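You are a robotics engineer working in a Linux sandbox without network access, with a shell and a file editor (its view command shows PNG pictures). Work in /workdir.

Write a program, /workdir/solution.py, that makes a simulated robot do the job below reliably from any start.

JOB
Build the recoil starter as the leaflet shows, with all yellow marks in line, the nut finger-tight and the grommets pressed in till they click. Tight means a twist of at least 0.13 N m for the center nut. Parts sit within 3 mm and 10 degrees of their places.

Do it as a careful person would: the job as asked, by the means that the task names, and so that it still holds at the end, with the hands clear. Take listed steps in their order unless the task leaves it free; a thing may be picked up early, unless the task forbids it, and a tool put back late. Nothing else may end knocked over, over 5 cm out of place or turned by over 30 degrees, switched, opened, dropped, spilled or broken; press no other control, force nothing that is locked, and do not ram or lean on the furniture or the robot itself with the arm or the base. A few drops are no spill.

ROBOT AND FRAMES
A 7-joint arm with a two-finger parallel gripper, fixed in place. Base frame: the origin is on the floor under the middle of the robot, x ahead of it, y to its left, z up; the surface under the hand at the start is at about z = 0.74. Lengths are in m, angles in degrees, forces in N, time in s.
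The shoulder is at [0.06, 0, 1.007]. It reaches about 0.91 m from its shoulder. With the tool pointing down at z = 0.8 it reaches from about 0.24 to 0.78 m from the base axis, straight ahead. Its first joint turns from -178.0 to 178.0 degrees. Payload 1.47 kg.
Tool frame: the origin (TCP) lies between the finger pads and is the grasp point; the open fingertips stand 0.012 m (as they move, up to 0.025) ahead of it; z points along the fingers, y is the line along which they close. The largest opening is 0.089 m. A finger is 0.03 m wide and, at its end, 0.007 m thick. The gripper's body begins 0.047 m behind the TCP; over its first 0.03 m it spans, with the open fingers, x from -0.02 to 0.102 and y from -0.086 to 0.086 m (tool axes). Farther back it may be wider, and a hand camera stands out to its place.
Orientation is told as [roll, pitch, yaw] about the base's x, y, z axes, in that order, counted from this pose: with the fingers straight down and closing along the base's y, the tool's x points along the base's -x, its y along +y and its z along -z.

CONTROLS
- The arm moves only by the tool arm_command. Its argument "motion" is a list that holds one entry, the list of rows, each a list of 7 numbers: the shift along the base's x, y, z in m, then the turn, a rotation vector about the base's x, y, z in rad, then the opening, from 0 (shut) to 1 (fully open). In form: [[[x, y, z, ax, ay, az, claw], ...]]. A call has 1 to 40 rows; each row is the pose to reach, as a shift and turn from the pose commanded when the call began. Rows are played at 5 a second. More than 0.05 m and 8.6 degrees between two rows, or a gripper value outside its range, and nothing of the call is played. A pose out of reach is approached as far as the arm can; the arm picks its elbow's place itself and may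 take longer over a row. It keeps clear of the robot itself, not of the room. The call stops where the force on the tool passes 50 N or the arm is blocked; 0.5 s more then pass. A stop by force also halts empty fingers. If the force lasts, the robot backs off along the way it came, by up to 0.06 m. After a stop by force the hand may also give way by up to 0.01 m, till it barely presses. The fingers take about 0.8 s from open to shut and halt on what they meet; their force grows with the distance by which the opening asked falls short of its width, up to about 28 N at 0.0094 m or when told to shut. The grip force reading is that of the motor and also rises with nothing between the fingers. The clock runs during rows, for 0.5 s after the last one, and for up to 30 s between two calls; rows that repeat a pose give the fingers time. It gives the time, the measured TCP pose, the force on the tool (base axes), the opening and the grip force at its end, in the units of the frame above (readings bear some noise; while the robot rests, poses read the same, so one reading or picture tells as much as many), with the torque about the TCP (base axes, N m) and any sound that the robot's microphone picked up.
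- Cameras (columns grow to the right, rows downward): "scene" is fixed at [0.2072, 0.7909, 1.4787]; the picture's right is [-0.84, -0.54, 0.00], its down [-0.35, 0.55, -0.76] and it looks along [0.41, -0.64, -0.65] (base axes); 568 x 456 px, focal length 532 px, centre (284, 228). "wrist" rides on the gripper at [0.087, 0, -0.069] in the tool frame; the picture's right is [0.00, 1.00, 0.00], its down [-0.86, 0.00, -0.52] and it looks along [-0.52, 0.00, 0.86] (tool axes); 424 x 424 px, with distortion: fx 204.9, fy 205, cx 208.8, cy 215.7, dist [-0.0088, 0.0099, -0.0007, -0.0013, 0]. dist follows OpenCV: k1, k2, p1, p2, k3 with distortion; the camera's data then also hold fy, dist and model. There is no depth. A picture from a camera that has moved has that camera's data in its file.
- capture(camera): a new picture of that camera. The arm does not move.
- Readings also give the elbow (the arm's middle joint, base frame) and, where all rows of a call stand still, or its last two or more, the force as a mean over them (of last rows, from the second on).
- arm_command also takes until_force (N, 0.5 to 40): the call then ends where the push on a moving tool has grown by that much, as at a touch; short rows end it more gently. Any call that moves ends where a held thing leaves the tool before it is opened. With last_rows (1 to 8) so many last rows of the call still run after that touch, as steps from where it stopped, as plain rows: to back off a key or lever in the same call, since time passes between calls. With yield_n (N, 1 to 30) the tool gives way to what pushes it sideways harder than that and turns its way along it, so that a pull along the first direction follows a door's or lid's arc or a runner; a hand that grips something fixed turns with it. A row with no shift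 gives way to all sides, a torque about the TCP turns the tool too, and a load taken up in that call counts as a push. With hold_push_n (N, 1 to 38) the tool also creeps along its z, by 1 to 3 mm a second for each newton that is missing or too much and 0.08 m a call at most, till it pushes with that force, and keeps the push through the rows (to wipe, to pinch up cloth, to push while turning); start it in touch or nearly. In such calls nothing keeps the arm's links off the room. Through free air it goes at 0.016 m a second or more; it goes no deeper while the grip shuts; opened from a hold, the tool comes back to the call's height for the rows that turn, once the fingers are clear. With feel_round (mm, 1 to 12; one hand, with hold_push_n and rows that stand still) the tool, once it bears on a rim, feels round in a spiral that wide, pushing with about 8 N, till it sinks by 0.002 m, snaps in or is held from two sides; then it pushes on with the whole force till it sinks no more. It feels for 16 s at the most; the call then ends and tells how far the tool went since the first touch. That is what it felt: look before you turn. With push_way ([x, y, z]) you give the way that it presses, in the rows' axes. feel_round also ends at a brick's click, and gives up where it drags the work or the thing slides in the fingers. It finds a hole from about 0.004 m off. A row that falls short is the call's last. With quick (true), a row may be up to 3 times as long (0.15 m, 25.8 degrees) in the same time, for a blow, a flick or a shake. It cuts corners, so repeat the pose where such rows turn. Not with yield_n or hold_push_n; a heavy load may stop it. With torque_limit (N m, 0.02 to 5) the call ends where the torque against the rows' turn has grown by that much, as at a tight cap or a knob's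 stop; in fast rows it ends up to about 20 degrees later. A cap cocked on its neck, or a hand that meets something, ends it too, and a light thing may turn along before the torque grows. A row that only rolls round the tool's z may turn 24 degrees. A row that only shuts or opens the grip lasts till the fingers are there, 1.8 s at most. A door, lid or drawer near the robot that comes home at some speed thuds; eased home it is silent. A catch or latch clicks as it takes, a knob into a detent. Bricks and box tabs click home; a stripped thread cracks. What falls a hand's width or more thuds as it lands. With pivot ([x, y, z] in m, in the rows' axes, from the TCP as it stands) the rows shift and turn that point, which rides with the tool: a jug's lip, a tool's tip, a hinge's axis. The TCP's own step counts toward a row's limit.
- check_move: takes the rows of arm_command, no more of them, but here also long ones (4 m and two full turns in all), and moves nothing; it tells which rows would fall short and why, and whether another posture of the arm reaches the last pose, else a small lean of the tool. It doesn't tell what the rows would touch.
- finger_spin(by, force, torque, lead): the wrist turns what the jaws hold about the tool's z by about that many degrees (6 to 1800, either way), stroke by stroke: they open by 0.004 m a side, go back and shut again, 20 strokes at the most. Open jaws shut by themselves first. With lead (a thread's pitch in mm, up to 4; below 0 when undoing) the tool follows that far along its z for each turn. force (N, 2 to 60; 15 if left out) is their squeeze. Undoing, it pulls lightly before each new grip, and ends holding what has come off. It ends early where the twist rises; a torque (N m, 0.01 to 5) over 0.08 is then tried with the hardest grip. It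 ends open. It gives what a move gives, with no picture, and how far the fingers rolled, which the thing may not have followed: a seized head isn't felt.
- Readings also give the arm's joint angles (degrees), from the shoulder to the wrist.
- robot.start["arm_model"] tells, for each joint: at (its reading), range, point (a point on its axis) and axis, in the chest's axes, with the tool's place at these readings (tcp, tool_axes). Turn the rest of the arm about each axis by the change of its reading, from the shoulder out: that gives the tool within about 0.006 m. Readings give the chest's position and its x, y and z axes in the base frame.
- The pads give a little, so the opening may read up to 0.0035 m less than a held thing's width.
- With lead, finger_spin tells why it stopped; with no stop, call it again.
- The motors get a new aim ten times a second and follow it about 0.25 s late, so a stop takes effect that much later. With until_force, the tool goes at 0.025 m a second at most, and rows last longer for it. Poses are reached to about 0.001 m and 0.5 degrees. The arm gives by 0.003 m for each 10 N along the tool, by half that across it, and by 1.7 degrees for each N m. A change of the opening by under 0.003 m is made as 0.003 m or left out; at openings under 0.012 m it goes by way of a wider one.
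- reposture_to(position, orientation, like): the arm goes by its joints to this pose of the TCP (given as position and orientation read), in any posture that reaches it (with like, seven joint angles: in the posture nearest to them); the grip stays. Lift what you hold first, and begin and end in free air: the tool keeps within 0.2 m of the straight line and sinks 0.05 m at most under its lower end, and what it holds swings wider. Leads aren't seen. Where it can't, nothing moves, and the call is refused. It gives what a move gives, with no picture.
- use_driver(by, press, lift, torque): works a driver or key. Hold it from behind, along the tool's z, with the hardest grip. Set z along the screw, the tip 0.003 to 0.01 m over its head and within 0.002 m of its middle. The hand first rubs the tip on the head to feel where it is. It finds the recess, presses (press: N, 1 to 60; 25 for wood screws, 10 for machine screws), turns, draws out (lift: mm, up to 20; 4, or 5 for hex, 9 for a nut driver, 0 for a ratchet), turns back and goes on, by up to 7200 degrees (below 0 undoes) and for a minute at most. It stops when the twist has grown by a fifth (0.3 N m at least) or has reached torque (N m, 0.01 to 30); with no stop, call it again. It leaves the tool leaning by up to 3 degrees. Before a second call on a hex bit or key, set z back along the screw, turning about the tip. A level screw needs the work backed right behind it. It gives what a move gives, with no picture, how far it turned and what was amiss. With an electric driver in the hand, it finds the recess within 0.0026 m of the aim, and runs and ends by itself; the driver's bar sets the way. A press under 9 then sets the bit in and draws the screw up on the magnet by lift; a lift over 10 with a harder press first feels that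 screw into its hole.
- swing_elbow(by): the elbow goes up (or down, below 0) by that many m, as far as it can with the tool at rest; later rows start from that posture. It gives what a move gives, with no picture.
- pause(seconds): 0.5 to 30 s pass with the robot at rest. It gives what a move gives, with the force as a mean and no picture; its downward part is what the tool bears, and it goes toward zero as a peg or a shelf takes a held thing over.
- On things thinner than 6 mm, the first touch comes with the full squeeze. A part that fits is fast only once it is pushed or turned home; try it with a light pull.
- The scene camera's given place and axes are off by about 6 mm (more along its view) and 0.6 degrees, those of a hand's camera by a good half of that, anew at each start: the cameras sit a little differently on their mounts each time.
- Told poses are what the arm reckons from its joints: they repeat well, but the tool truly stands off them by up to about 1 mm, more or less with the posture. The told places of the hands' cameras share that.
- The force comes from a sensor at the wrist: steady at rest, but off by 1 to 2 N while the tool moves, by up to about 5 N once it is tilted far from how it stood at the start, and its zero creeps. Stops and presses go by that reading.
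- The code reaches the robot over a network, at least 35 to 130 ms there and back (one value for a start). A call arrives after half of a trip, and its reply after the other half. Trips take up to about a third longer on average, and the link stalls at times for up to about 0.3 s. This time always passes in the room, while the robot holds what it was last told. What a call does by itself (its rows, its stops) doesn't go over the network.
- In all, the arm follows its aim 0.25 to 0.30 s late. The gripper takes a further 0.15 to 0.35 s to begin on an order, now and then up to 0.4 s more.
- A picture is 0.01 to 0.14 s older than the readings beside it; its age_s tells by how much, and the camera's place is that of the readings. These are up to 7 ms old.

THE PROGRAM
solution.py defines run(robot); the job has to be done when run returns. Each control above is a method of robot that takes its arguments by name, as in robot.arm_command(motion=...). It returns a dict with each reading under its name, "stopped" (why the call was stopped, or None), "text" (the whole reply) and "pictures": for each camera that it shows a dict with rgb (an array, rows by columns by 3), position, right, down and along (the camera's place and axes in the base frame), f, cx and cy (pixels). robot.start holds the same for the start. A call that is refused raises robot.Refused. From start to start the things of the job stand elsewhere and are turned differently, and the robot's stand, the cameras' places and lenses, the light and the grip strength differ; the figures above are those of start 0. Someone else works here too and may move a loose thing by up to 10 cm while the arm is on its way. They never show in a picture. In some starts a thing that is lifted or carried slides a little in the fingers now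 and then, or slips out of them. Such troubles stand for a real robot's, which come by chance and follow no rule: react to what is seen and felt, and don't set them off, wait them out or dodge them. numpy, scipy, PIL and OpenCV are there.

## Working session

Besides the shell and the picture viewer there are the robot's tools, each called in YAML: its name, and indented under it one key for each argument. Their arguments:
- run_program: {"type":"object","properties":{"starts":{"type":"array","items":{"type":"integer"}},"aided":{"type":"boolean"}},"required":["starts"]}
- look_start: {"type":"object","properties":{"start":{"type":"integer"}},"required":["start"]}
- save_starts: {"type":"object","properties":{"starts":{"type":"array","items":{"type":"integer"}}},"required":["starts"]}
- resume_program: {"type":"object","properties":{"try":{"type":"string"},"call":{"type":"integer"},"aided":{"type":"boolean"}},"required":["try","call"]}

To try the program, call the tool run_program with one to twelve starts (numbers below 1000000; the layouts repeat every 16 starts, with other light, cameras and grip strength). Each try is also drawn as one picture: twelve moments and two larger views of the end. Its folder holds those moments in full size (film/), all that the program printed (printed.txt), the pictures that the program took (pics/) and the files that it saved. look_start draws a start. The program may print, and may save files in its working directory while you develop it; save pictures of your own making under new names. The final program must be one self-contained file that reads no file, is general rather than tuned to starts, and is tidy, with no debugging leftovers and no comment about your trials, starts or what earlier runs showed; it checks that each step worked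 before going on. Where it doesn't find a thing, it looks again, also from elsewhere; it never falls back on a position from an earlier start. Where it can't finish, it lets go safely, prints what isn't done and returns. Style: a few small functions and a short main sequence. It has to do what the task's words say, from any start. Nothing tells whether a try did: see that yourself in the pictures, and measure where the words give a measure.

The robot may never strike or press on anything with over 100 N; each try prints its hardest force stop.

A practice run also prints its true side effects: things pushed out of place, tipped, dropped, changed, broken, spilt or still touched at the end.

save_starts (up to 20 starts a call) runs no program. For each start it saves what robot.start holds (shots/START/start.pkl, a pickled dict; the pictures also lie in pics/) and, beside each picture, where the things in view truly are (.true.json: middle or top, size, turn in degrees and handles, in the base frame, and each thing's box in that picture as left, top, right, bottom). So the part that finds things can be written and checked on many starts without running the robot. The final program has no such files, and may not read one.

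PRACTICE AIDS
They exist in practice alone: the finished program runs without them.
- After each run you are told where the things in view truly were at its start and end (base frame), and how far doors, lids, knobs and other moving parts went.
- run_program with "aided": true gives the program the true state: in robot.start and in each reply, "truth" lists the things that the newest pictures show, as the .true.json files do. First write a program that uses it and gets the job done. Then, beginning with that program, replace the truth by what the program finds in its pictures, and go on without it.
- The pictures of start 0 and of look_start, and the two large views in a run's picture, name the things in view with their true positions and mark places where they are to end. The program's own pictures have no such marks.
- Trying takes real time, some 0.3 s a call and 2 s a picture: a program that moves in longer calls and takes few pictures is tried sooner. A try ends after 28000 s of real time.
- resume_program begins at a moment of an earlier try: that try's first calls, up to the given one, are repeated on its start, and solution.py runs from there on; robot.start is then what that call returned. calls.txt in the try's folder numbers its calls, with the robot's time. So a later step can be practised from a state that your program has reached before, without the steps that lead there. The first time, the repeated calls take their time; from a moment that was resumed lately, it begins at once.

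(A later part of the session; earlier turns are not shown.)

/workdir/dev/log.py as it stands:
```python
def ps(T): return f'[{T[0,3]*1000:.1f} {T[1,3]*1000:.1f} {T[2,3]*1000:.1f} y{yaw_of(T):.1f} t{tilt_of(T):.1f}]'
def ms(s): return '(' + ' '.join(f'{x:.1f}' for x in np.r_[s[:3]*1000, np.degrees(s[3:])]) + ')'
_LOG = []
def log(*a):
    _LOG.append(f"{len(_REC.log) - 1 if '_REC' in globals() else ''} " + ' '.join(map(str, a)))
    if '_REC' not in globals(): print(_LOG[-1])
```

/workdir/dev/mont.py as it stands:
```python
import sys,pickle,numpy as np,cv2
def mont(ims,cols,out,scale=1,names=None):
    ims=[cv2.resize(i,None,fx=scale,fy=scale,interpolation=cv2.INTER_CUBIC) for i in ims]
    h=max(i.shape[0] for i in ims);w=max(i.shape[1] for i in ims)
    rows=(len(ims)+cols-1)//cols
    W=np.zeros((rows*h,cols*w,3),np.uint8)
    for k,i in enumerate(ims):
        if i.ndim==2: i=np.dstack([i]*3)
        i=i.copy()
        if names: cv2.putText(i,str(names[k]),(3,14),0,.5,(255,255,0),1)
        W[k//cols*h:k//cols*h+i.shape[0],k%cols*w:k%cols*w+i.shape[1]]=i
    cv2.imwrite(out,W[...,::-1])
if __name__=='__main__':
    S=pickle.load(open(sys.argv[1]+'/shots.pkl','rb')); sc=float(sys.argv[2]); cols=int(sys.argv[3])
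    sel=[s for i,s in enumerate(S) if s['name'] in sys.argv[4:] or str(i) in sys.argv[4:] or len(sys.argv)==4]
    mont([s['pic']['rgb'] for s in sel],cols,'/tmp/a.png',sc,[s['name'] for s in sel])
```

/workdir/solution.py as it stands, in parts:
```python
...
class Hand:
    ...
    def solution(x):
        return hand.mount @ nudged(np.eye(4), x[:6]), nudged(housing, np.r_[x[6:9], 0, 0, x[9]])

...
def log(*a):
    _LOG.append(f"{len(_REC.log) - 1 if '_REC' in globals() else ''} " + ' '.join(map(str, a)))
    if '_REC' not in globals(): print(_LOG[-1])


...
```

```bash
cd /workdir; cat dev/p6_steps.py
```

```text
# ---------------------------------------------------------------- taking a part

PLAY = 5 * MM       # room between each open finger and the part
HOVER = 0.03
CORNER = 11 * MM    # from the middle of a fingertip to where its corner holds


@dataclass
class Seat:
    part: Part
    place: np.ndarray           # where the part belongs
    entry: float                # height over that at which it meets its post, pin or hole
    slack: float = 4.5 * MM     # height from which it may be let go
    carrier: "Seat" = None      # the seat of the turning part that this seat is on
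    seen: np.ndarray = None     # where the part was last seen

    @property
    def pose(self):
        """Where the seat is now."""
        return self.carrier.seen @ np.linalg.inv(self.carrier.place) @ self.place if self.carrier else self.place


@dataclass
class Site:
    """What is known of the surroundings of a part that is to be gripped."""
    obstacles: np.ndarray
    failed: list                # grips that did not take
    above: View = None

    def failures(self, pose):
        return sum(gap(pose, grip) < 0.025 for grip in self.failed)

    def crowding(self, part, grip, coloured=0.0):
        """How much the picture shows where the fingertips would go."""
        points = np.array([(x * MM, side * (part.width / 2 + y * MM), reach_of_tips(part.width))
                           for x in range(-16, 17) for y in range(3, 14) for side in (1, -1)])
        return np.sqrt(np.mean(self.above.clutter(apply(grip, points), coloured) ** 2))

    def overlap(self, part, grip):
        """How deep the open fingers would stand in an obstacle."""
        x, y, z = apply(np.linalg.inv(grip), self.obstacles).T
        aside, behind = abs(y) - part.width / 2, reach_of_tips(part.width) - z
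        outside = PLAY + np.interp(behind, [0, 0.03, 0.045], [0.008, 0.012, 0.045])
        return max(0, np.min([0.016 - abs(x), aside, outside - aside, behind / 2], axis=0).max())

    def cost(self, part, grip, shift):
        """What speaks against a grip: obstacles, failures of its like, a hold by the corners and a turned wrist."""
        repeats = sum((grip[:3, 1] @ other[:3, 1]) ** 4 / (1 + (gap(grip, other) / 0.012) ** 2) for other in self.failed)
        twist = abs(wrap(yaw_of(grip) - bearing(grip[:3, 3])))
        return 25 * self.overlap(part, grip) + 0.06 * repeats + abs(shift) / 2 + 0.00004 * twist


def grip_pose(part, pose, yaw, tilt, shift):
    """The tool's pose at the part, with the fingers shifted along their width."""
    axes, lean = pointing(yaw, tilt), np.radians(tilt)
    tips = pose[:3, 3] + turn("z", yaw) @ [shift * np.cos(lean), 0, part.tips + 15 * MM * abs(np.sin(lean))]
    return frame(tips - reach_of_tips(part.width) * axes[:, 2], axes)


def grips(part, pose):
    """The yaws and shifts with which the part can be held. One that leans is taken from its low side."""
    shifts = (0, -10 * MM, 10 * MM) if part is WASHER else (0,)
    if tilt_of(pose) > LEANING:
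        downhill = np.degrees(np.arctan2(pose[1, 2], pose[0, 2]))
        return [(downhill, shifts[-1]), (downhill + 180, -shifts[-1])]
    if part.period and part is not PULLEY:
        return [(yaw_of(pose) + yaw, 0) for yaw in range(0, 360, 60 if part is NUT else 180)]
    return [(bearing(pose[:3, 3]) + yaw, shift) for yaw in range(-90, 91, 10) for shift in shifts]


def in_reach(grip):
    return reachable(grip) and reachable(raised(grip, 0.1))


def seated_tool(held, seat):
    """The tool's pose that puts the held part in its seat, or None if the arm can't do that."""
    side = bearing(seat.pose[:3, 3])
    poses = turned(seat.pose, [0] if seat.part.period == 360 else range(0, 360, 5))
    tools = [tool for tool in poses @ np.linalg.inv(held) if reachable(tool) and reachable(raised(tool, 0.07))]
    return min(tools, key=lambda tool: abs(wrap(yaw_of(tool) - side)), default=None)


def plan_grip(seat, site):
    """The best grip that reaches both the part and its seat. A washer that is off its bar takes leaning fingers."""
    part, pose, plans = seat.part, seat.seen, []
    lying = part is WASHER and site.failures(pose) and tilt_of(pose) < LEANING
    for yaw, shift in grips(part, pose):
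        for tilt in range(14 if lying else 0, 46):
            tool = grip_pose(part, pose, yaw, tilt, 13 * MM if lying else shift or min(1, tilt / 12) * CORNER)
            if in_reach(tool):
                if site.overlap(part, tool) < 3 * MM and seated_tool(np.linalg.inv(tool) @ pose, seat) is not None:
                    cost = site.crowding(part, grip_pose(part, pose, yaw, 0, shift)) + site.cost(part, tool, shift)
                    plans.append((cost + 0.002 * tilt, tool))
                break
    if not plans:
        site.failed += [pose] * 2
        raise Trouble(f"the {part.name} can't be gripped as it lies")
    return min(plans, key=lambda plan: plan[0])[1]


def holds(hand, part):
    return -part.leeway < hand.width - part.width < part.leeway - MM


def hover(hand, part, grip):
    hand.claw = min(1, (part.width + 2 * PLAY) / WIDEST)
    hand.travel(raised(grip, max(HOVER, CLEAR - grip[2, 3])), CLEAR)
    hand.feel(raised(grip, HOVER))


def grasp(hand, part, grip, site):
    """Go down to the grip and shut the fingers; a grip that does not take is added to the failed ones."""
    site.failed.append(grip)
    hand.go(raised(grip, max(HOVER - 5 * MM, hand.aim[2, 3] - grip[2, 3])), step=0.01)
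    if not hand.feel(grip):
        if hand.pose[2, 3] - grip[2, 3] > max(2.5 * MM, 2 * MM - part.tips):
            raise Trouble(f"something is in the way of the fingers at the {part.name}")
        if part is WASHER and tilt_of(grip) < 170:
            hand.press(8)
    hand.open_to(part.width - 12 * MM)
    log('  grip', ps(grip), f'w {hand.width} of {part.width:.4f}', ms(step_between(grip, hand.pose)))
    if not holds(hand, part):
        raise Trouble(f"the {part.name} was missed")
    site.failed.pop()


def pick(hand, seat, site):
    """Grip the part that was seen from above. Gives its pose in the tool's frame."""
    part, views = seat.part, [site.above]
    grip = raised(plan_grip(seat, site), max(0, TABLE - seat.seen[2, 3]))
    for _ in range(2):
        hover(hand, part, grip)
        views.append(hand.look())
        seat.seen = triangulate(part, seat.seen, views)
        grip = plan_grip(seat, site)
        if abs(wrap(yaw_of(grip) - yaw_of(hand.pose))) < 25 and tilt_of(seat.seen) < LEANING:
            break
    grasp(hand, part, grip, site)
    held = np.linalg.inv(hand.look().tool) @ seat.seen
    held[1, 3] = 0
    return held


def release(hand, part):
    hand.open_to(part.width + 2 * PLAY - 2 * MM)
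    hand.move(raised(hand.aim, HOVER), step=0.01)


# ---------------------------------------------------------------- righting a part that has fallen

LEANS = (-35, 63)   # the tilts of the tool at which the camera and the wrist still clear the table
HOLDS = [(0, 0), (0, -CORNER)] + [(tilt, np.copysign(CORNER, tilt)) for tilt in (-35, -20, -10, 0, 10, 20, 30, 45, 58)]


def lump_at(part, pose, yaw):
    """The part as the fingers meet it at this yaw, the place that their tips have to reach at the least,
    and how askew they touch it."""
    points, closing = apply(pose, part.body[:, 0]), turn("z", yaw)[:, 1]
    handle = points[part.body[:, 0, 2] > part.tips - MM]
    across = handle @ closing
    touches = [handle[abs(across - end) < 0.7 * MM] for end in (across.min(), across.max())]
    left, right = (touch.mean(axis=0) for touch in touches)
    place = (left + right) / 2
    tips = max(points[:, 2].min() + 1.5 * MM, min(left[2], right[2]) - 7 * MM)
    place[2] = min(touch[:, 2].max() for touch in touches) - 4.5 * MM
    lump = replace(part, width=np.ptp(across), tips=tips - place[2], leeway=min(8 * MM, 0.4 * np.ptp(across)))
    return lump, level(place), angle_between(right - left, closing)


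def set_down_pose(part, held, width, spot):
    """The tool's pose that sets the held part on the spot as upright as can be, and how far it falls from there."""
    tilt = 20 + wrap(np.degrees(np.arctan2(held[0, 2], -held[2, 2])) - 20)
    tool = frame([0, 0, 0], pointing(bearing(spot), np.clip(tilt, *LEANS)))
    foot = apply(tool @ held, part.body[:, 0])[:, 2].min()
    lowest = min(foot, *apply(tool, np.array([(x, 0, reach_of_tips(width)) for x in (-0.015, 0.015)]))[:, 2])
    return frame(spot - apply(tool @ held, part.middle) * [1, 1, 0] - lowest * UP) @ tool, foot - lowest


def plan_righting(part, pose, site, spot):
    """The best grip for a part in any attitude, and the part as the fingers meet it."""
    in_the_open, side, plans = gap(pose, level(spot)) < 0.06, bearing(pose[:3, 3]), []
    far_lean = np.interp(gap(pose, level(SHOULDER)), [0.64, 0.74], [0, 30])
    approach = -pose[:3, 2] if LEANING < tilt_of(pose) < 35 else pointing(side, far_lean)[:, 2]
    for yaw in range(0, 360, 5):
        lump, place, askew = lump_at(part, pose, yaw)
        for tilt, shift in HOLDS:
            grip = grip_pose(lump, place, yaw, tilt, shift)
            if in_reach(grip) and (tilt > LEANS[0] or in_the_open and abs(wrap(yaw - side)) < 45):
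                held = np.linalg.inv(grip) @ pose
                tool, fall = set_down_pose(part, held, lump.width, spot)
                cost = (site.crowding(lump, grip, 0.1) + site.cost(lump, grip, shift) + (lump.width > 0.07)
                        + 0.003 * max(0, askew - 8) + 2 * fall
                        + tilt_of(tool @ held) * (0.004 if in_the_open else 0.0006)
                        + angle_between(grip[:3, 2], approach) * (0.0002 if in_the_open else 0.002))
                plans.append((cost, grip, lump))
    if not plans:
        raise Trouble(f"the {part.name} lies out of reach")
    return min(plans, key=lambda plan: plan[0])[1:]


def right(hand, part, pose, site, spot):
    """Bring a part to the spot and turn it toward upright. Gives the pose in which it was let go."""
    grip, lump = plan_righting(part, pose, site, spot)
    log('  right', ps(grip), round(lump.width * 1000), round(lump.tips * 1000, 1))
    try:
        hover(hand, lump, grip)
        grasp(hand, lump, grip, site)
        held = np.linalg.inv(hand.pose) @ pose
        tool, _ = set_down_pose(part, held, lump.width, spot)
        log('  right ->', ps(tool), 'part', ps(tool @ held))
        hand.go(raised(hand.aim, 0.015), step=0.005)
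        hand.travel(raised(tool, 0.025), HIGH - 0.02 if gap(grip, tool) > 0.08 else CLEAR - 0.03, step=0.025)
        hand.feel(raised(tool, -5 * MM), force=3)
        log('  right at', ms(step_between(tool, hand.pose)), hand.width, np.round(hand.reply['joint angles']).astype(int).tolist(), (hand.reply['stopped'] or '')[17:50])
        return hand.pose @ held
    finally:
        release(hand, lump)


def recover(hand, bench, seat, site, before):
    """Look for a part after a mishap, and right it if it lies badly. Gives its pose and a picture, or None."""
    part, spot = seat.part, None
    found = bench.find_stray(part, seat.seen, before)
    for _ in range(6):
        if found is None:
            return None
        seat.seen, site.above = found
        stuck = site.failures(seat.seen) >= (4 if part is WASHER else 2)
        if tilt_of(seat.seen) < (30 if part.two_sided else 10) and not stuck:
            return level(seat.seen[:3, 3], yaw_of(seat.seen)), site.above
        spot = bench.free_spot() if spot is None else spot
        seat.seen = right(hand, part, seat.seen, site, spot)
        found = bench.find_stray(part, seat.seen, before)
    raise Trouble(f"the {part.name} could not be turned upright")


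# ---------------------------------------------------------------- fitting a part

def regard(hand, part, held):
    """The part's pose in the tool's frame, measured anew in case it has slid down or turned in the fingers."""
    view = hand.look()
    pose = view.tool @ held
    twists, slides = range(-8, 9, 2) if part.period else [0], np.outer(np.arange(-10, 5), MM * UP)
    guess = match(part.shape, turned(pose, twists), slides, view)
    slid, share = fit(part.shape, guess, [view], (2, 5) if part.period else (2,))
    log('  hand', hand.width, ms(step_between(pose, slid)), round(share, 2))
    if not holds(hand, part) or share < 0.15:
        raise Trouble(f"the {part.name} does not sit right in the fingers")
    return np.linalg.inv(view.tool) @ slid


def height_over(hand, held, seat):
    return (hand.pose @ held)[2, 3] - seat.pose[2, 3]


def carry(hand, held, seat):
    """Lift the part and bring it over its seat."""
    hand.go(raised(hand.aim, 0.015), step=0.005)
    tool = seated_tool(held, seat)
    if tool is None:
        raise Trouble(f"the {seat.part.name} can't be brought to its seat as it is held")
    hand.travel(raised(tool, seat.entry + 0.012), tool[2, 3] - seat.pose[2, 3] + CLEAR - 0.022, step=0.025)


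def lower(hand, held, seat):
    """Let the part down into its seat, feeling for it where it catches. Gives its pose in the tool's frame."""
    part = seat.part
    for twist in [0] if seat.carrier else [0, 3, -3]:
        held = regard(hand, part, held)
        yaw = yaw_of(seat.pose) + twist if part.period == 360 else yaw_of(hand.pose @ held)
        tool = level(seat.pose[:3, 3], yaw) @ np.linalg.inv(held)
        hand.go(raised(tool, seat.entry + 5 * MM), step=0.01)
        hand.feel(raised(tool, 2 * MM if seat.carrier else -4 * MM))    # a push would rock the carrier
        log('  down', ms(step_between(tool, hand.pose)), hand.width, hand.reply['ft_force'], hand.reply.get('heard'))
        for _ in range(2):
            if height_over(hand, held, seat) > seat.slack - MM:
                hand.press(8, feel_round=4)
                log('  felt', ms(step_between(tool, hand.pose)), hand.width, hand.reply.get('heard'), hand.reply['stopped'][17:60] if hand.reply['stopped'] else None)
        if part is GROMMET and height_over(hand, held, seat) < seat.slack and not hand.latched:
            hand.feel(raised(hand.aim, -0.03), force=34, step=MM)
            log('  press', ms(step_between(tool, hand.pose)), hand.width, hand.reply.get('heard'), hand.reply['ft_force'], (hand.reply['stopped'] or '')[:50])
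        if not holds(hand, part):
            raise Trouble(f"the {part.name} left the fingers")
        if height_over(hand, held, seat) < seat.slack and (hand.latched or part is not GROMMET):
            return held
        hand.go(raised(hand.aim, seat.entry + 8 * MM - height_over(hand, held, seat)), step=0.005)
    raise Trouble(f"the {part.name} does not go into its seat")


def align(hand, held, seat):
    """With the pawl on its pin, turn the pulley back in line with the marks."""
    pose = hand.pose @ held
    if gap(pose, seat.place) > MM:
        hand.feel(raised(seat.place, pose[2, 3] - seat.place[2, 3]) @ np.linalg.inv(held))
        log('  align', ms(step_between(seat.place, hand.pose @ held)), hand.reply['stopped'])


def tighten(hand, held, seat):
    """Spin the nut down till it is tight, with the tool's axis on that of the stud."""
    nut = hand.pose @ held
    if np.linalg.norm(held[:2, 3]) > 2 * MM or tilt_of(hand.pose) < 178:
        hand.open_to(NUT.width + 2 * PLAY)
        hand.go(grip_pose(NUT, nut, yaw_of(hand.pose), 0, 0), step=0.005)
        held = np.linalg.inv(hand.pose) @ nut
    for _ in range(7):
        reply = hand.note(hand.robot.finger_spin(by=1800, force=15, torque=0.2, lead=1.25))
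        log('  spin', round(1000 * height_over(hand, held, seat), 1), reply.get('fingers rolled'), reply['stopped'], reply.get('heard'))
        if reply["stopped"]:
            break
    if "torque asked" not in str(reply["stopped"]) or height_over(hand, held, seat) > 4 * MM:
        raise Trouble("the center nut did not come tight")


def review(hand, seat):
    """A picture of the seat from above, which also tells how the pulley has turned if the seat is on it."""
    hand.claw = 1.0
    hand.travel(raised(overhead(seat.pose[:3, 3] * [1, 1, 0] + (TABLE + 0.025) * UP), 0.01), CLEAR)
    view = hand.look()
    if seat.carrier:
        pose = match(PULLEY.shape, turned(seat.carrier.seen, range(-30, 31)), square(MM), view)
        seat.carrier.seen = fit(PULLEY.shape, pose, [view], FLAT)[0]
        log('  pulley', ms(step_between(seat.carrier.place, seat.carrier.seen)))
    return view


def in_place(seat):
    """Whether the part was last seen in its seat. The lugs beside the cassette's tab blur how that is turned."""
    error, play = step_between(seat.pose, seat.seen), {CASSETTE: 15, PULLEY: 7, PAWL: 7}.get(seat.part, 180)
    return np.linalg.norm(error[:3]) < 3.5 * MM and np.degrees(abs(error[5])) <= play


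def check(hand, seat):
    """Make sure from two sides that the part sits in its seat."""
    part, aslant, above = seat.part, hand.look(), review(hand, seat)
    pose = best_turn(part.shape, part.period, seat.pose, square(0.002), [above])
    seat.seen, share = fit(part.shape, pose, [above, aslant], UPRIGHT)
    log('  check', ms(step_between(seat.pose, seat.seen)), round(share, 2))
    if share < 0.35 or not in_place(seat):
        raise Trouble(f"the {part.name} is not in its seat")


def put_back(hand, part, source):
    """Set a held part down where it was taken."""
    height = max(source[2, 3] + 0.09, CLEAR)
    hand.move(raised(hand.aim, max(0, height - hand.aim[2, 3])), raised(source, height - source[2, 3]), step=0.025)
    hand.feel(source)


def build_in(hand, seat, site):
    """Take the part and fit it. The hand ends empty whatever happens."""
    part = seat.part
    try:
        held = pick(hand, seat, site)
        source = hand.aim
        try:
            if part is not NUT or gap(seat.seen, seat.pose) > 3 * MM:
                carry(hand, held, seat)
                held = lower(hand, held, seat)
        except Trouble:
            log('!! lost', ps(hand.pose), hand.width, hand.reply.get('heard'))
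            hand.open_to(part.width - 12 * MM)
            if holds(hand, part):
                put_back(hand, part, source)
            raise
        seat.seen = seat.pose
        if seat.carrier:
            align(hand, held, seat)
        if part is NUT:
            tighten(hand, held, seat)
    finally:
        release(hand, part)
    if part is GROMMET and not hand.latched:
        raise Trouble(f"the {part.name} sprang out again")
    if part is not NUT:
        check(hand, seat)


def install(hand, bench, seat):
    """Find a part and build it in, starting afresh after each mishap."""
    part, site, before = seat.part, Site(bench.obstacles(), []), bench.survey()
    hand.latched = False
    for again in range(10):
        log('==', part.name, hand.reply['time_s'], np.round(hand.reply['joint angles']).astype(int).tolist())
        try:
            if again and seat.carrier:
                review(hand, seat)
            seat.seen, site.above = again and recover(hand, bench, seat, site, before) or bench.find(part, seat.seen)
            if part is NUT or not in_place(seat) or part is GROMMET and not hand.latched:
                build_in(hand, seat, site)
            bench.built.append(seat)
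            return
        except Trouble as trouble:
            log('!!', trouble, ps(hand.pose), hand.width, hand.reply.get('heard'))
            print(f"{part.name}: {trouble}")
    raise Trouble(f"the {part.name} could not be fitted")


# ---------------------------------------------------------------- the job

def seats(housing):
    """The seats of all parts, in the leaflet's order."""
    def on_post(part, height, slack=4.5 * MM):
        return Seat(part, raised(housing, height), STUD_TOP - height, slack)

    pulley = on_post(PULLEY, 12.3 * MM)
    pawls = [Seat(PAWL, pin @ level([PIN_RADIUS, 0, 0], 90), 9 * MM, carrier=pulley)
             for pin in turned(raised(pulley.place, 13 * MM), PIN_ANGLES)]
    grommets = [Seat(GROMMET, ear @ level([EAR_RADIUS, 0, 0]), 8 * MM)
                for ear in turned(raised(housing, RIM - 7.5 * MM), EAR_ANGLES)]
    return [on_post(CASSETTE, 0), pulley, *pawls, on_post(SPRING, 36.5 * MM), on_post(RETAINER, 39.3 * MM),
            on_post(WASHER, 49.2 * MM, 9.5 * MM), on_post(NUT, 51 * MM, 10 * MM), *grommets]


def run(robot):
    hand, left = Hand(robot), seats(np.eye(4))
    try:
        bench = Bench(hand)
        left = seats(bench.housing)
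        while left:
            install(hand, bench, left[0])
            left.pop(0)
        print("The recoil starter is built.")
    except (Trouble, robot.Refused) as trouble:
        print(f"Stopped because {trouble}. Not fitted: {', '.join(seat.part.name for seat in left)}.")
    hand.rise(HIGH)
```

```bash
cd /workdir; cat > dev/final.sh <<'E'
cd /workdir; cat dev/p[0-9]_*.py | grep -v '^ *log(' > solution.py; python3 -c "import solution"; wc -l solution.py; awk 'length>120{print FILENAME": "FNR": "length}' solution.py
E
mkdir -p dev/v5; cp dev/p*.py dev/v5/; sh dev/final.sh; cp solution.py dev/v5/solution_tidy.py; for s in 128 135; do echo "=== $s"; grep -v sides runs/024_start$s/notes.txt | cut -c1-260 | tail -n 60; done
```

```text
1273 solution.py
solution.py: 210: 121
solution.py: 653: 121
solution.py: 698: 121
solution.py: 911: 121
=== 128
684   seen starter pawl []
686   seen starter pawl []
688   seen starter pawl []
700   seen starter pawl []
702   seen starter pawl []
702 !! no loose starter pawl was found [574.5 190.2 851.3 y20.3 t148.9] 0.0887 None
702 == starter pawl 1379.7 [43, 14, -18, 135, 36, 1, -29]
704   pulley (0.4 -0.8 -0.3 0.0 0.0 -0.3)
712   TRUE [0.597, 0.188, 0.782]t0 [0.624, 0.177, 0.784]t90 [0.672, 0.167, 0.782]t0
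712   changes []
714   seen starter pawl []
716   seen starter pawl []
718   seen starter pawl []
720   seen starter pawl []
728   TRUE [0.597, 0.188, 0.782]t0 [0.624, 0.177, 0.784]t90 [0.672, 0.167, 0.782]t0
730   seen starter pawl []
732   seen starter pawl []
734   seen starter pawl []
736   seen starter pawl []
746   seen starter pawl []
748   seen starter pawl []
760   seen starter pawl []
762   seen starter pawl []
762 !! no loose starter pawl was found [574.7 192.5 851.3 y20.3 t148.9] 0.0887 None
762 == starter pawl 1476.6 [43, 14, -17, 134, 37, 1, -30]
764   pulley (0.3 -1.0 -0.3 0.0 0.0 -0.3)
772   TRUE [0.597, 0.188, 0.782]t0 [0.624, 0.177, 0.784]t90 [0.672, 0.167, 0.782]t0
772   changes []
774   seen starter pawl []
776   seen starter pawl []
778   seen starter pawl []
786   TRUE [0.597, 0.188, 0.782]t0 [0.624, 0.177, 0.784]t90 [0.672, 0.167, 0.782]t0
788   seen starter pawl []
790   seen starter pawl []
792   seen starter pawl []
802   seen starter pawl []
804   seen starter pawl []
816   seen starter pawl []
818   seen starter pawl []
820   seen starter pawl []
820 !! no loose starter pawl was found [602.2 188.3 851.0 y19.2 t149.0] 0.0887 None
820 == starter pawl 1570.8 [42, 18, -19, 129, 37, 4, -30]
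822   pulley (0.4 -0.9 -0.3 0.0 0.0 -0.4)
830   TRUE [0.597, 0.188, 0.782]t0 [0.624, 0.177, 0.784]t90 [0.672, 0.167, 0.782]t0
830   changes []
832   seen starter pawl []
834   seen starter pawl []
836   seen starter pawl []
838   seen starter pawl []
846   TRUE [0.597, 0.188, 0.782]t0 [0.624, 0.177, 0.784]t90 [0.672, 0.167, 0.782]t0
848   seen starter pawl []
850   seen starter pawl []
852   seen starter pawl []
854   seen starter pawl []
864   seen starter pawl []
866   seen starter pawl []
878   seen starter pawl [(0.31, '[607.6 178.1 754.0 y-29.6 t0.0]')]
880   seen starter pawl []
882   seen starter pawl []
882 !! no loose starter pawl was found [571.9 171.6 851.5 y18.6 t148.9] 0.0887 None
=== 135
726   changes []
728   seen starter pawl []
730   seen starter pawl []
732   seen starter pawl [(0.46, '[667.1 173.9 763.7 y27.9 t0.0]')]
734   seen starter pawl []
736   seen starter pawl []
744   TRUE [0.59, 0.054, 0.746]t90 [0.596, 0.189, 0.782]t0 [0.671, 0.167, 0.782]t0
746   seen starter pawl []
748   seen starter pawl []
750   seen starter pawl []
760   seen starter pawl []
762   seen starter pawl []
774   seen starter pawl []
776   seen starter pawl []
778   seen starter pawl []
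778 !! no loose starter pawl was found [555.6 180.2 851.1 y19.9 t148.9] 0.0888 None
778 == starter pawl 1365.0 [30, 10, -7, 141, 15, -2, -12]
780   pulley (-0.8 -0.2 0.3 0.0 0.0 -0.5)
788   TRUE [0.59, 0.054, 0.746]t90 [0.596, 0.189, 0.782]t0 [0.671, 0.167, 0.782]t0
788   changes [(0.08, [617, 276, 745])]
796   stray [591.5 283.4 740.1 y-36.0 t37.2] 0.12
798   seen starter pawl []
800   seen starter pawl []
802   seen starter pawl [(0.44, '[667.3 175.6 763.3 y27.8 t0.0]')]
804   seen starter pawl []
806   seen starter pawl []
814   TRUE [0.59, 0.054, 0.746]t90 [0.596, 0.189, 0.782]t0 [0.671, 0.167, 0.782]t0
816   seen starter pawl []
818   seen starter pawl []
820   seen starter pawl [(0.43, '[668.4 177.1 761.4 y28.0 t0.0]')]
822   seen starter pawl []
824   seen starter pawl []
834   seen starter pawl []
836   seen starter pawl []
838   seen starter pawl []
850   seen starter pawl []
852   seen starter pawl []
852 !! no loose starter pawl was found [644.7 193.8 851.2 y18.1 t149.1] 0.0888 None
852 == starter pawl 1511.1 [41, 25, -20, 119, 37, 8, -28]
854   pulley (-0.8 0.4 0.3 0.0 0.0 -0.5)
862   TRUE [0.59, 0.054, 0.746]t90 [0.596, 0.189, 0.782]t0 [0.671, 0.167, 0.782]t0
862   changes []
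864   seen starter pawl []
866   seen starter pawl []
868   seen starter pawl []
870   seen starter pawl [(0.36, '[668.8 177.8 760.9 y27.6 t0.0]')]
872   seen starter pawl []
880   TRUE [0.59, 0.054, 0.746]t90 [0.596, 0.189, 0.782]t0 [0.671, 0.167, 0.782]t0
882   seen starter pawl []
884   seen starter pawl []
886   seen starter pawl [(0.37, '[669.6 179.2 759.5 y27.4 t0.0]')]
888   seen starter pawl []
898   seen starter pawl []
900   seen starter pawl []
902   seen starter pawl [(0.34, '[668.3 174.3 760.3 y28.0 t0.0]')]
904   seen starter pawl []
916   seen starter pawl []
918   seen starter pawl []
920   seen starter pawl []
920 !! no loose starter pawl was found [555.8 179.4 851.0 y19.8 t149.2] 0.0888 None
```

```bash
cd /workdir; cat dev/common.py dev/t_tumble.py dev/ed.py; ls dev; ls runs | tail -30
```

```text
import pickle,glob,sys
for f in sorted(glob.glob('/workdir/dev/p[0-9]_*.py'))+['/workdir/dev/log.py']: exec(compile(open(f).read(),f,'exec'))
sys.path.insert(0,'/workdir/dev')
from mont import mont
def overlay(v,shape,pose,half=40,k=6,gain=1.3):
    c=v.project(pose[:3,3]); x0,y0=np.round(c-half).astype(int)
    im=cv2.getRectSubPix(v.image*np.where(v.clear,1,.6)[...,None].astype(np.float32),(2*half,2*half),(x0+half-.5,y0+half-.5))
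    im=np.clip(cv2.resize(im,None,fx=k,fy=k,interpolation=cv2.INTER_CUBIC)*gain,0,255).astype(np.uint8)
    if shape is not None:
        t=trace(shape,pose,v,1.5); ok=(t[3]>.3)&(abs(misses(t,pose,v))<.6)
        for q,o in zip((v.project(apply(pose,t[0]))-[x0,y0]+.5)*k,ok): cv2.circle(im,(int(q[0]),int(q[1])),1,(0,255,0) if o else (255,0,255),-1)
    return im
class Lazy(dict):
    def __getitem__(s,i):
        p,pos,mount,w=dict.__getitem__(s,i); v=View({**p,'rgb':cv2.imdecode(p['png'],1)})
        return v.mount(frame(pos,v.camera[:3,:3]@CAMERA[:3,:3].T),mount,w)
def load(path,mount=None):
    """log and {call number: view}"""
    L=pickle.load(open(path+'/log.pkl','rb')); out=Lazy()
    if mount is None: mount=L[0][1].get('mount',CAMERA)
    for i,(n,k,r) in enumerate(L):
        if r.get('position') is not None: w=r['grip_width']; pos=r['position']
        if n=='capture' and k['camera']=='wrist': out[i]=(r['pictures']['wrist'],pos,mount,w)
    return L,out
def things(r):
    T=r['truth']; return T['things'] if isinstance(T,dict) else T
def u8(im): return np.clip(im,0,255).astype(np.uint8)
PARTS=[CASSETTE,PULLEY,PAWL,SPRING,RETAINER,WASHER,NUT,GROMMET]
def true_pose(t):
    part=[p for p in PARTS if p.name==t['name']][0]
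    yaw=t['yaw']+(90 if part is PAWL else -90); p=np.array([*t['centre'][:2],t['foot_top_z'][0]])
    if t['tilt']>5: p[2]=t['centre'][2]
    off={CASSETTE.name:-.0045,PAWL.name:-.011}.get(part.name,0)
    return part,level(p+turn('z',yaw)@[off,0,0],yaw)
exec(open('/workdir/dev/common.py').read())
import time,re
for arg in sys.argv[1:]:
    run,ns=arg.split(':'); path=glob.glob(f'/workdir/runs/{run}')[0]; L,V=load(path)
    notes=open(path+'/notes.txt').read().split('\n')
    x,y,z,yaw=[float(t) for t in re.findall(r'\[(\d+\.\d) (\d+\.\d) (\d+\.\d) y(-?\d+\.\d)',notes[0])[0]]; H=level(np.array([x,y,z])/1000,yaw)
    for n in map(int,ns.split(',')):
        name=[l for l in notes if '==' in l and int(l.split()[0])<n][-1]; part=[p for p in PARTS if p.name in name][0]
        views=[V[i] for i in V if n-8<i<=n]; pos=apply(views[0].tool@CAMERA,np.array([0,0,.2]))
        t=time.time(); pose,share=tumbled(part,pos,views)
        if share<SURE: pose, share = max((pose, share), tumbled(part, apply(pose, part.middle), views), key=lambda f: f[1])
        tr=[(t_['centre'],t_['yaw'],t_['tilt']) for t_ in things(L[n][2]) if t_['name']==part.name and np.hypot(*(np.array(t_['centre'])-pos)[:2])<.04]
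        print(run,n,np.round(pos*1000),ps(pose),round(share,2),np.round(apply(pose,part.middle)*1000),tr,round(time.time()-t))
        if share>.4:
            site=Site(apply(H,FIXTURE),[],views[0]); spot=on_table(-25,.51)
            for _ in range(2):
                try: grip,lump=plan_righting(part,pose,site,spot)
                except Trouble as e: print(e); break
                site.failed.append(grip); tool,fall=set_down_pose(part,np.linalg.inv(grip)@pose,lump.width,spot)
                print('    ',ps(grip),round(lump.width*1000),round(lump.tips*1000,1),'ov',round(site.overlap(lump,grip)*1000,1),'res',round(tilt_of(tool@np.linalg.inv(grip)@pose)),round(fall*1000))
def sub(f,a,b,n=1):
    f='/workdir/dev/'+f; s=open(f).read(); assert s.count(a)==n,(f,a,s.count(a)); open(f,'w').write(s.replace(a,b))
def cut(f,a,b,new):
    f='/workdir/dev/'+f; s=open(f).read(); i=s.index(a); j=s.index(b,i) if b else len(s); open(f,'w').write(s[:i]+new+s[j:])
base.py
common.py
drop.py
ed.py
final.sh
log.py
mk.sh
mont.py
p1_geom.py
p2_shapes.py
p3_view.py
p4_hand.py
p5_find.py
p6_steps.py
rec.py
rep.py
t_cal.py
t_cal2.py
t_right.py
t_stray.py
t_survey.py
t_tumble.py
truth.py
v1.py
v3
v3_solution.py
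v5
vis0.py
020_start109
020_start110
021_start111
021_start112
021_start97
021_start98
022_start113
022_start114
022_start115
022_start116
022_start117
022_start118
022_start119
022_start120
023_start116
023_start121
023_start122
023_start123
023_start124
023_start125
023_start126
023_start127
024_start128
024_start129
024_start130
024_start131
024_start132
024_start133
024_start134
024_start135
```

```bash
cd /workdir; for s in 128 135; do echo "=== $s"; grep -v sides runs/024_start$s/notes.txt | cut -c1-260 | grep -n -B14 -A22 -m2 '!! lost' | tail -n 45; done
```

```text
=== 128
16-84   TRUE [0.678, 0.263, 0.796]t17
17-84   changes [(0.97, [686, 260, 775]), (0.85, [728, 458, 745]), (0.69, [755, 275, 745]), (0.58, [707, 328, 745]), (0.53, [734, 208, 745])]
18-92   stray [699.0 453.5 853.8 y-118.9 t50.3] 0.08
19-100   stray [679.5 266.4 784.5 y-170.2 t16.8] 0.85
20-100   mess [65, 49, 31, 23, 39, 51, 65, 71, 79, 90, 102, 110, 111, 101, 86, 73, 56, 40]
21-100   right [677.0 262.4 827.6 y60.0 t160.0] 45 -3.9
22-105   grip [677.0 262.4 827.6 y60.0 t160.0] w 0.0448 of 0.0454 (-0.4 0.1 0.3 -0.2 -0.2 0.1)
23-105   right -> [529.6 -218.6 783.1 y-25.0 t176.9] part [522.2 -215.6 740.2 y106.0 t0.2]
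24-108   right at (-0.2 -0.0 0.2 -0.1 0.0 -0.1) 0.0448 [16, 31, -42, 119, 33, 38, -22]  the force on the tool changed by
25-121   TRUE [0.522, -0.215, 0.752]t0
26-121   changes [(0.88, [533, -224, 745]), (0.84, [728, 458, 745]), (0.52, [686, 401, 799]), (0.38, [518, -155, 745]), (0.38, [463, -229, 745])]
27-129   stray [522.3 -214.9 740.0 y105.8 t0.2] 0.9
28-132   tri [522.1 -214.9 740.0 y105.6 t0.0] 0.92 lean [522.1 -214.9 740.0 y105.7 t0.1] 0.93
29-135   grip [522.1 -214.9 778.7 y-44.9 t180.0] w 0.0448 of 0.0454 (-0.3 -0.2 0.1 -0.0 0.1 -0.1)
30-139   hand 0.0448 (0.0 0.0 0.6 0.0 0.0 0.6) 0.88
31-141   down (0.2 0.2 -0.1 0.1 -0.1 0.1) 0.0448 [-0.1, 0.3, 0.5] None
32-146   check (0.2 0.2 -0.3 0.0 0.0 -0.4) 0.83
33-154 == starter pawl 354.4 [-6, -7, -24, 143, -12, 9, 9]
34-156   seen starter pawl [(1.0, '[637.7 -3.2 737.3 y12.1 t0.0]'), (0.84, '[597.8 45.2 739.1 y0.3 t0.0]'), (0.67, '[525.0 76.2 736.2 y62.4 t0.0]')]
35-159   tri [637.6 -3.1 740.5 y11.5 t0.0] 0.89 lean [637.8 -3.2 740.5 y11.7 t1.2] 0.9
36-159   mirror 0.75 0.6
37-162   grip [637.6 -3.1 770.2 y11.5 t180.0] w 0.0141 of 0.0146 (-0.0 -0.2 -0.2 0.0 0.0 -0.0)
38:166 !! lost [601.6 186.5 857.7 y-83.2 t179.7] 0.0032 None
39-169 !! the arm hook [601.4 187.0 887.5 y-83.1 t179.7] 0.0224 None
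40-169 == starter pawl 383.3 [39, 26, -24, 98, 12, 58, 94]
41-171   pulley (0.7 0.5 -0.3 0.0 0.0 -0.4)
42-179   TRUE [0.539, 0.072, 0.745]t0 [0.609, 0.044, 0.745]t0 [0.626, 0.177, 0.784]t90
43-179   changes [(0.81, [648, -4, 745]), (0.74, [626, 178, 775]), (0.47, [626, 151, 805]), (0.35, [627, 205, 745]), (0.32, [641, 22, 781])]
44-187   stray [629.2 -28.4 737.0 y-59.7 t71.8] 0.03
45-195   stray [619.3 187.9 784.0 y-33.1 t91.5] 0.59
46-203   stray [619.2 187.7 784.2 y-32.3 t88.7] 0.58
47-211   stray [592.3 198.3 769.2 y-45.0 t32.9] 0.23
48-219   stray [598.1 45.3 740.2 y-0.3 t1.4] 0.71
49-222   tri [598.0 44.8 740.0 y0.1 t0.0] 0.84 lean [598.1 45.4 740.0 y-0.0 t3.5] 0.86
50-222   mirror 0.7 0.57
51-225   grip [598.0 44.8 769.7 y0.1 t180.0] w 0.0141 of 0.0146 (-0.5 0.3 -0.6 -0.2 -0.0 -0.1)
52-229   hand 0.0141 (0.0 0.0 0.5 -0.0 0.0 -0.3) 0.67
53-231   down (0.1 0.5 2.0 -0.1 -0.3 -0.1) 0.0141 [0.0, 0.5, 0.4] None
54-232   align (0.3 0.6 1.9 0.3 0.0 0.1) None
55-237   pulley (0.2 0.1 -0.3 0.0 0.0 -0.1)
56-237   check (0.6 -0.1 0.7 0.0 0.0 -0.0) 0.82
57-245 == starter pawl 658.2 [14, -9, -46, 143, -21, 10, 16]
58-247   seen starter pawl []
59-249   seen starter pawl [(0.98, '[527.9 74.4 738.7 y-5.7 t0.0]'), (0.44, '[603.3 212.9 762.3 y-89.5 t0.0]')]
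60-252   tri [527.8 74.3 740.5 y-5.9 t0.0] 0.89 lean [528.1 74.4 740.4 y-6.0 t1.7] 0.89
=== 135
24-113   changes []
25-121   stray [690.0 414.3 740.6 y-153.8 t0.0] 0.95
26-124   tri [689.9 414.3 741.0 y-153.8 t0.0] 0.85 lean [689.9 414.4 741.0 y-153.9 t0.4] 0.83
27-127   grip [694.5 417.3 782.4 y33.3 t167.0] w 0.0445 of 0.0454 (-0.8 0.1 0.1 -0.1 -0.1 0.2)
28-131   hand 0.0445 (0.0 0.0 0.7 -0.0 0.0 -0.1) 0.57
29-133   down (0.7 0.7 0.5 0.0 -0.1 0.1) 0.0445 [0.4, 0.0, 0.1] None
30-138   check (0.1 0.9 0.3 0.0 0.0 0.2) 0.8
31-146 == starter pawl 293.8 [21, -10, -53, 142, -27, 11, 20]
32-148   seen starter pawl [(0.95, '[612.5 6.5 739.5 y-1.3 t0.0]'), (0.4, '[556.3 64.3 737.2 y-11.3 t0.0]')]
33-151   tri [612.4 6.4 740.8 y-1.2 t0.0] 0.62 lean [613.0 5.7 740.7 y-0.8 t5.6] 0.65
34-151   mirror 0.6 0.52
35-154   grip [612.4 6.4 770.5 y-1.2 t180.0] w 0.014 of 0.0146 (0.1 0.3 0.0 -0.1 0.2 -0.1)
36-158   hand 0.014 (0.0 0.0 0.5 -0.0 -0.0 -0.8) 0.61
37-160   down (-0.2 0.8 2.1 -0.1 0.2 -0.2) 0.014 [0.1, 0.1, 0.1] None
38-161   align (0.2 -0.1 2.7 -0.0 0.2 0.0) None
39-166   pulley (-0.7 0.3 0.3 0.0 0.0 -0.7)
40-166   check (1.0 -0.6 -0.2 0.0 0.0 0.3) 0.71
41-174 == starter pawl 338.3 [13, -8, -44, 143, -21, 10, 16]
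42-176   seen starter pawl [(0.94, '[579.9 -95.6 739.2 y2.0 t0.0]'), (0.56, '[557.1 66.4 737.7 y-10.6 t0.0]')]
43-179   tri [579.8 -95.7 741.4 y1.9 t0.0] 0.74 lean [580.2 -95.8 741.4 y2.1 t2.5] 0.74
44-179   mirror 0.64 0.53
45-182   grip [579.8 -95.7 771.1 y1.9 t180.0] w 0.014 of 0.0146 (-0.3 0.1 0.5 0.0 0.0 -0.3)
46:186 !! lost [627.1 2.5 858.0 y13.5 t179.8] 0.0032 None
47-189 !! the arm hook [627.9 1.8 888.7 y13.4 t179.9] 0.0224 None
48-189 == starter pawl 364.2 [27, 26, -31, 100, 16, 59, -24]
49-191   pulley (-1.0 0.3 0.3 0.0 0.0 -0.8)
50-199   TRUE [0.57, 0.069, 0.745]t0 [0.59, 0.054, 0.746]t90 [0.596, 0.189, 0.782]t0
51-199   changes [(0.89, [585, 61, 745]), (0.72, [591, -98, 745]), (0.59, [567, 80, 757]), (0.48, [577, 35, 757]), (0.35, [558, 55, 751])]
52-207   stray [566.9 -107.6 750.4 y87.9 t52.7] 0.23
53-215   stray [589.6 67.0 747.9 y-113.9 t93.2] 0.5
54-226   stray [558.8 68.6 740.9 y10.1 t1.9] 0.67
55-229   tri [558.6 68.6 741.0 y10.1 t0.0] 0.63 lean [559.1 68.2 741.1 y10.4 t4.3] 0.66
56-229   mirror 0.69 0.55
57-232   grip [558.6 68.6 770.7 y10.1 t180.0] w 0.014 of 0.0146 (0.0 0.2 -0.5 0.2 0.1 0.2)
58-236   hand 0.014 (0.0 0.0 0.2 -0.0 -0.0 -0.3) 0.41
59-238   down (0.7 0.2 1.9 -0.0 -0.1 -0.1) 0.014 [0.4, 0.4, 1.4] None
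60-243   pulley (-0.8 0.1 0.3 0.0 0.0 -0.7)
61-243   check (-0.2 0.5 0.3 0.0 0.0 -1.8) 0.72
62-251 == starter pawl 551.9 [-11, -7, -19, 143, -8, 9, 7]
63-253   seen starter pawl []
64-255   seen starter pawl [(0.45, '[667.5 174.6 762.9 y27.9 t0.0]')]
65-257   seen starter pawl []
66-259   seen starter pawl []
67-267   TRUE [0.59, 0.054, 0.746]t90 [0.596, 0.189, 0.782]t0 [0.671, 0.167, 0.782]t0
68-269   seen starter pawl []
```

```bash
cd /workdir; grep -v sides runs/024_start130/notes.txt | cut -c1-220 | sed -n '25,130p'
```

```text
125 == starter pawl 261.0 [10, -8, -41, 142, -20, 10, 15]
127   seen starter pawl [(0.77, '[604.6 -144.2 739.0 y-21.8 t0.0]'), (0.97, '[601.0 -52.4 738.4 y-14.9 t0.0]'), (0.74, '[598.5 -11.2 739.6 y8.4 t0.0]')]
130   tri [600.9 -52.5 740.5 y-14.9 t0.0] 0.88 lean [601.2 -52.9 740.5 y-14.7 t2.6] 0.89
130   mirror 0.74 0.61
133   grip [600.9 -52.5 770.2 y-14.9 t180.0] w 0.0141 of 0.0146 (-0.4 0.2 0.6 0.1 -0.1 -0.0)
137 !! lost [606.9 -21.9 858.7 y-24.3 t179.8] 0.002 None
140 !! the arm hook [606.9 -22.4 889.0 y-24.3 t179.8] 0.0229 None
140 == starter pawl 286.4 [32, 24, -38, 105, 17, 57, 10]
142   pulley (0.8 0.0 0.1 0.0 0.0 -0.3)
150   TRUE [0.609, -0.009, 0.745]t0 [0.612, -0.036, 0.745]t0 [0.615, -0.147, 0.745]t0
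150   changes [(0.74, [618, -35, 745]), (0.59, [611, -61, 745]), (0.35, [602, -92, 805]), (0.33, [609, -5, 799]), (0.19, [638, -53, 745])]
158   stray [618.5 -26.8 740.4 y-122.5 t0.8] 0.73
161   tri [618.7 -26.8 740.6 y-122.5 t0.0] 0.87 lean [618.5 -26.7 740.6 y-122.4 t1.1] 0.88
161   mirror 0.83 0.65
165 !! something is in the way of the fingers at the starter pawl [619.5 -27.2 805.4 y57.3 t179.9] 0.0216 None
165 == starter pawl 364.1 [20, 31, -25, 106, 18, 47, -72]
167   pulley (0.8 -0.2 0.1 0.0 0.0 -0.3)
175   TRUE [0.611, -0.01, 0.745]t0 [0.612, -0.036, 0.745]t0 [0.615, -0.147, 0.745]t0
175   changes [(0.75, [618, -35, 745]), (0.6, [611, -61, 745]), (0.35, [602, -92, 805]), (0.33, [609, -5, 799]), (0.19, [638, -53, 745])]
183   stray [618.8 -27.1 740.5 y-122.3 t2.4] 0.74
186   tri [618.8 -27.0 740.3 y-122.6 t0.0] 0.87 lean [618.7 -27.0 740.3 y-122.6 t0.6] 0.88
186   mirror 0.79 0.63
190 !! something is in the way of the fingers at the starter pawl [619.0 -27.5 805.5 y57.4 t179.8] 0.0216 None
190 == starter pawl 432.0 [24, 32, -30, 106, 21, 47, -74]
192   pulley (1.2 -0.2 0.1 0.0 0.0 -0.2)
200   TRUE [0.612, -0.036, 0.745]t0 [0.613, -0.011, 0.745]t0 [0.615, -0.147, 0.745]t0
200   changes [(0.77, [618, -33, 745]), (0.63, [610, -59, 745]), (0.35, [601, -92, 805]), (0.33, [610, -6, 799]), (0.21, [637, -51, 745])]
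208   stray [618.6 -27.1 740.4 y-122.4 t1.5] 0.74
208   mess [65, 48, 31, 28, 41, 57, 72, 75, 78, 91, 95, 98, 105, 95, 81, 72, 55, 40]
208   right [616.0 -45.4 766.1 y-60.0 t180.0] 37 -4.2
213   grip [616.0 -45.4 766.1 y-60.0 t180.0] w 0.0361 of 0.0369 (-0.1 -0.3 0.4 0.1 0.0 -0.0)
213   right -> [531.0 -221.5 765.9 y-25.0 t178.5] part [522.0 -204.5 740.2 y-87.4 t0.4]
217 !! the arm stopped in row 21: the held thing left the tool; the commanded pose is now the measured one [530.7 -220.9 820.6 y-25.1 t178.3] 0.0449 None
217 == starter pawl 517.1 [21, 32, -51, 113, 32, 52, -22]
219   pulley (1.0 -0.5 0.1 0.0 0.0 -0.2)
227   TRUE [0.514, -0.21, 0.747]t90 [0.613, -0.011, 0.745]t0 [0.615, -0.147, 0.745]t0
227   changes [(0.77, [612, -56, 745]), (0.74, [519, -214, 745]), (0.31, [598, -95, 799]), (0.27, [606, -14, 799]), (0.23, [586, -49, 745])]
235   stray [602.0 -11.5 740.5 y8.1 t4.5] 0.71
235   mess [65, 51, 35, 32, 44, 56, 68, 71, 75, 87, 94, 98, 105, 95, 81, 71, 55, 41]
235   right [590.9 -13.1 766.6 y5.0 t180.0] 15 -4.1
240   grip [590.9 -13.1 766.6 y5.0 t180.0] w 0.0141 of 0.0150 (-0.2 -0.4 -0.3 0.0 -0.1 0.1)
240   right -> [502.0 -207.1 766.6 y-25.0 t178.8] part [512.2 -210.8 740.5 y-22.0 t4.3]
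243   right at (0.7 0.5 12.7 0.1 0.2 -0.1) 0.0141 [23, 32, -49, 121, 36, 44, -25]  the force on the tool changed by
256   TRUE [0.512, -0.209, 0.747]t90 [0.529, -0.206, 0.752]t23 [0.615, -0.147, 0.745]t0
256   changes [(0.9, [531, -215, 745]), (0.8, [610, -14, 745]), (0.8, [612, -56, 745]), (0.52, [505, -207, 745]), (0.46, [594, -35, 769])]
264   stray [518.3 -212.3 752.0 y29.3 t22.8] 0.69
264   right [530.9 -206.6 776.8 y25.0 t180.0] 15 -5.8
269   grip [530.9 -206.6 776.8 y25.0 t180.0] w 0.0141 of 0.0147 (1.1 0.2 2.3 -0.0 0.1 -0.1)
269   right -> [514.8 -213.0 770.9 y-25.0 t157.3] part [512.0 -211.2 740.2 y-20.9 t1.5]
272   right at (-0.6 0.2 12.1 0.1 0.2 0.0) 0.0141 [-12, 18, -8, 139, 30, 0, -24]  the force on the tool changed by
282   TRUE [0.514, -0.21, 0.747]t90 [0.532, -0.213, 0.752]t26 [0.615, -0.147, 0.745]t0
282   changes [(0.94, [534, -217, 745]), (0.8, [611, -14, 745]), (0.8, [612, -56, 745]), (0.56, [509, -209, 745]), (0.47, [594, -35, 769])]
290   stray [519.7 -213.4 752.5 y2.8 t26.7] 0.73
290   right [533.8 -212.5 776.7 y0.0 t180.0] 15 -4.9
295   grip [533.8 -212.5 776.7 y0.0 t180.0] w 0.0141 of 0.0152 (-0.1 0.3 0.0 -0.1 -0.0 0.0)
295   right -> [514.2 -211.5 769.2 y-25.0 t154.2] part [511.8 -211.6 741.4 y-22.5 t6.9]
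298   right at (0.7 -0.1 11.8 0.2 -0.2 -0.2) 0.0141 [-22, 19, 4, 141, 34, -6, -28]  the force on the tool changed by
308   TRUE [0.515, -0.204, 0.747]t90 [0.538, -0.206, 0.745]t0 [0.615, -0.147, 0.745]t0
308   changes [(0.81, [534, -209, 745]), (0.81, [610, -14, 745]), (0.8, [612, -56, 745]), (0.47, [508, -201, 745]), (0.47, [594, -35, 769])]
316   stray [516.8 -192.9 748.5 y-75.5 t99.1] 0.51
324   stray [527.3 -202.6 740.4 y-13.8 t0.9] 0.67
327   tri [527.0 -202.9 740.3 y-13.5 t0.0] 0.8 lean [527.0 -203.0 740.3 y-13.4 t0.9] 0.81
327   mirror 0.66 0.61
331 !! something is in the way of the fingers at the starter pawl [527.3 -203.4 806.9 y-13.5 t179.8] 0.0244 None
331 == starter pawl 878.8 [8, 24, -32, 119, 19, 42, -23]
333   pulley (1.1 -0.0 0.1 0.0 0.0 -0.2)
341   TRUE [0.515, -0.205, 0.747]t90 [0.538, -0.206, 0.745]t0 [0.615, -0.147, 0.745]t0
341   changes [(0.81, [534, -209, 745]), (0.81, [610, -14, 745]), (0.79, [612, -56, 745]), (0.46, [594, -35, 769]), (0.45, [508, -202, 745])]
349   stray [527.4 -202.6 740.3 y-14.0 t0.7] 0.7
352   tri [527.5 -202.7 740.4 y-13.9 t0.0] 0.8 lean [527.5 -203.0 740.4 y-13.8 t1.2] 0.81
352   mirror 0.62 0.55
356 !! something is in the way of the fingers at the starter pawl [527.1 -202.8 807.0 y-13.9 t179.9] 0.0216 None
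356 == starter pawl 954.3 [10, 25, -35, 118, 21, 43, -24]
358   pulley (1.2 -0.5 0.1 0.0 0.0 -0.3)
366   TRUE [0.516, -0.204, 0.747]t90 [0.539, -0.206, 0.745]t0 [0.615, -0.147, 0.745]t0
366   changes [(0.83, [536, -209, 745]), (0.81, [611, -14, 745]), (0.8, [612, -56, 745]), (0.47, [510, -201, 745]), (0.47, [594, -35, 769])]
374   stray [528.0 -202.6 740.4 y-14.6 t0.3] 0.67
374   mess [65, 54, 39, 37, 48, 59, 65, 67, 71, 84, 92, 98, 105, 94, 81, 71, 55, 40]
374   right [546.7 -199.6 766.3 y45.0 t180.0] 37 -4.0
380 !! something is in the way of the fingers at the starter pawl [546.4 -199.7 806.0 y44.9 t179.8] 0.044 None
380 == starter pawl 1030.5 [5, 26, -29, 115, 18, 44, -80]
382   pulley (1.1 -0.4 0.1 0.0 0.0 -0.2)
390   TRUE [0.512, -0.207, 0.747]t90 [0.539, -0.206, 0.745]t0 [0.615, -0.147, 0.745]t0
390   changes [(0.83, [534, -209, 745]), (0.81, [610, -13, 745]), (0.8, [612, -55, 745]), (0.52, [507, -208, 745]), (0.47, [594, -34, 769])]
398   stray [528.2 -202.5 740.3 y-14.8 t1.0] 0.75
398   mess [65, 55, 41, 37, 48, 59, 65, 66, 70, 83, 92, 98, 105, 95, 81, 71, 55, 40]
398   right [528.6 -217.8 767.3 y45.0 t122.0] 37 -4.2
404 !! something is in the way of the fingers at the starter pawl [528.9 -217.8 804.7 y44.8 t122.1] 0.0436 None
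404 == starter pawl 1109.2 [-28, 32, -19, 117, 78, 71, -145]
406   pulley (1.0 -0.2 0.1 0.0 0.0 -0.3)
414   TRUE [0.511, -0.207, 0.747]t90 [0.539, -0.206, 0.745]t0 [0.615, -0.147, 0.745]t0
414   changes [(0.82, [611, -14, 745]), (0.81, [537, -209, 745]), (0.8, [612, -56, 745]), (0.62, [510, -208, 745]), (0.48, [594, -35, 769])]
422   stray [528.3 -202.5 740.3 y-14.6 t0.6] 0.77
422   mess [65, 55, 40, 37, 49, 59, 65, 67, 71, 84, 92, 98, 105, 95, 81, 72, 55, 40]
422   right [537.1 -210.2 770.3 y55.0 t150.0] 38 -4.1
427   grip [537.1 -210.2 770.3 y55.0 t150.0] w 0.0367 of 0.0376 (-0.2 -0.1 0.1 -0.1 0.1 -0.2)
427   right -> [517.2 -214.4 770.1 y-25.0 t150.2] part [523.3 -204.6 740.1 y-94.4 t0.5]
430   right at (1.2 -0.4 0.1 -0.0 -0.0 -0.2) 0.0367 [6, 26, -21, 128, 111, 2, -96]  the force on the tool changed by
443   TRUE [0.505, -0.209, 0.747]t90 [0.523, -0.216, 0.745]t0 [0.615, -0.147, 0.745]t0
443   changes [(0.91, [522, -220, 745]), (0.8, [611, -14, 745]), (0.8, [612, -56, 745]), (0.51, [503, -202, 745]), (0.47, [594, -35, 769])]
451   stray [524.3 -205.2 740.6 y-94.6 t2.3] 0.69
451   right [530.7 -221.9 766.1 y-30.0 t180.0] 37 -4.3
456   grip [530.7 -221.9 766.1 y-30.0 t180.0] w 0.0363 of 0.0373 (0.2 0.8 0.4 0.0 -0.0 0.1)
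456   right -> [529.5 -219.5 766.5 y-25.0 t178.2] part [522.4 -204.6 740.2 y-89.7 t1.4]
459   right at (-0.2 -0.6 0.2 0.1 -0.1 0.0) 0.0343 [-2, 28, -23, 119, 19, 35, -14]  the force on the tool changed by
469   TRUE [0.505, -0.209, 0.747]t90 [0.522, -0.215, 0.745]t0 [0.615, -0.147, 0.745]t0
```

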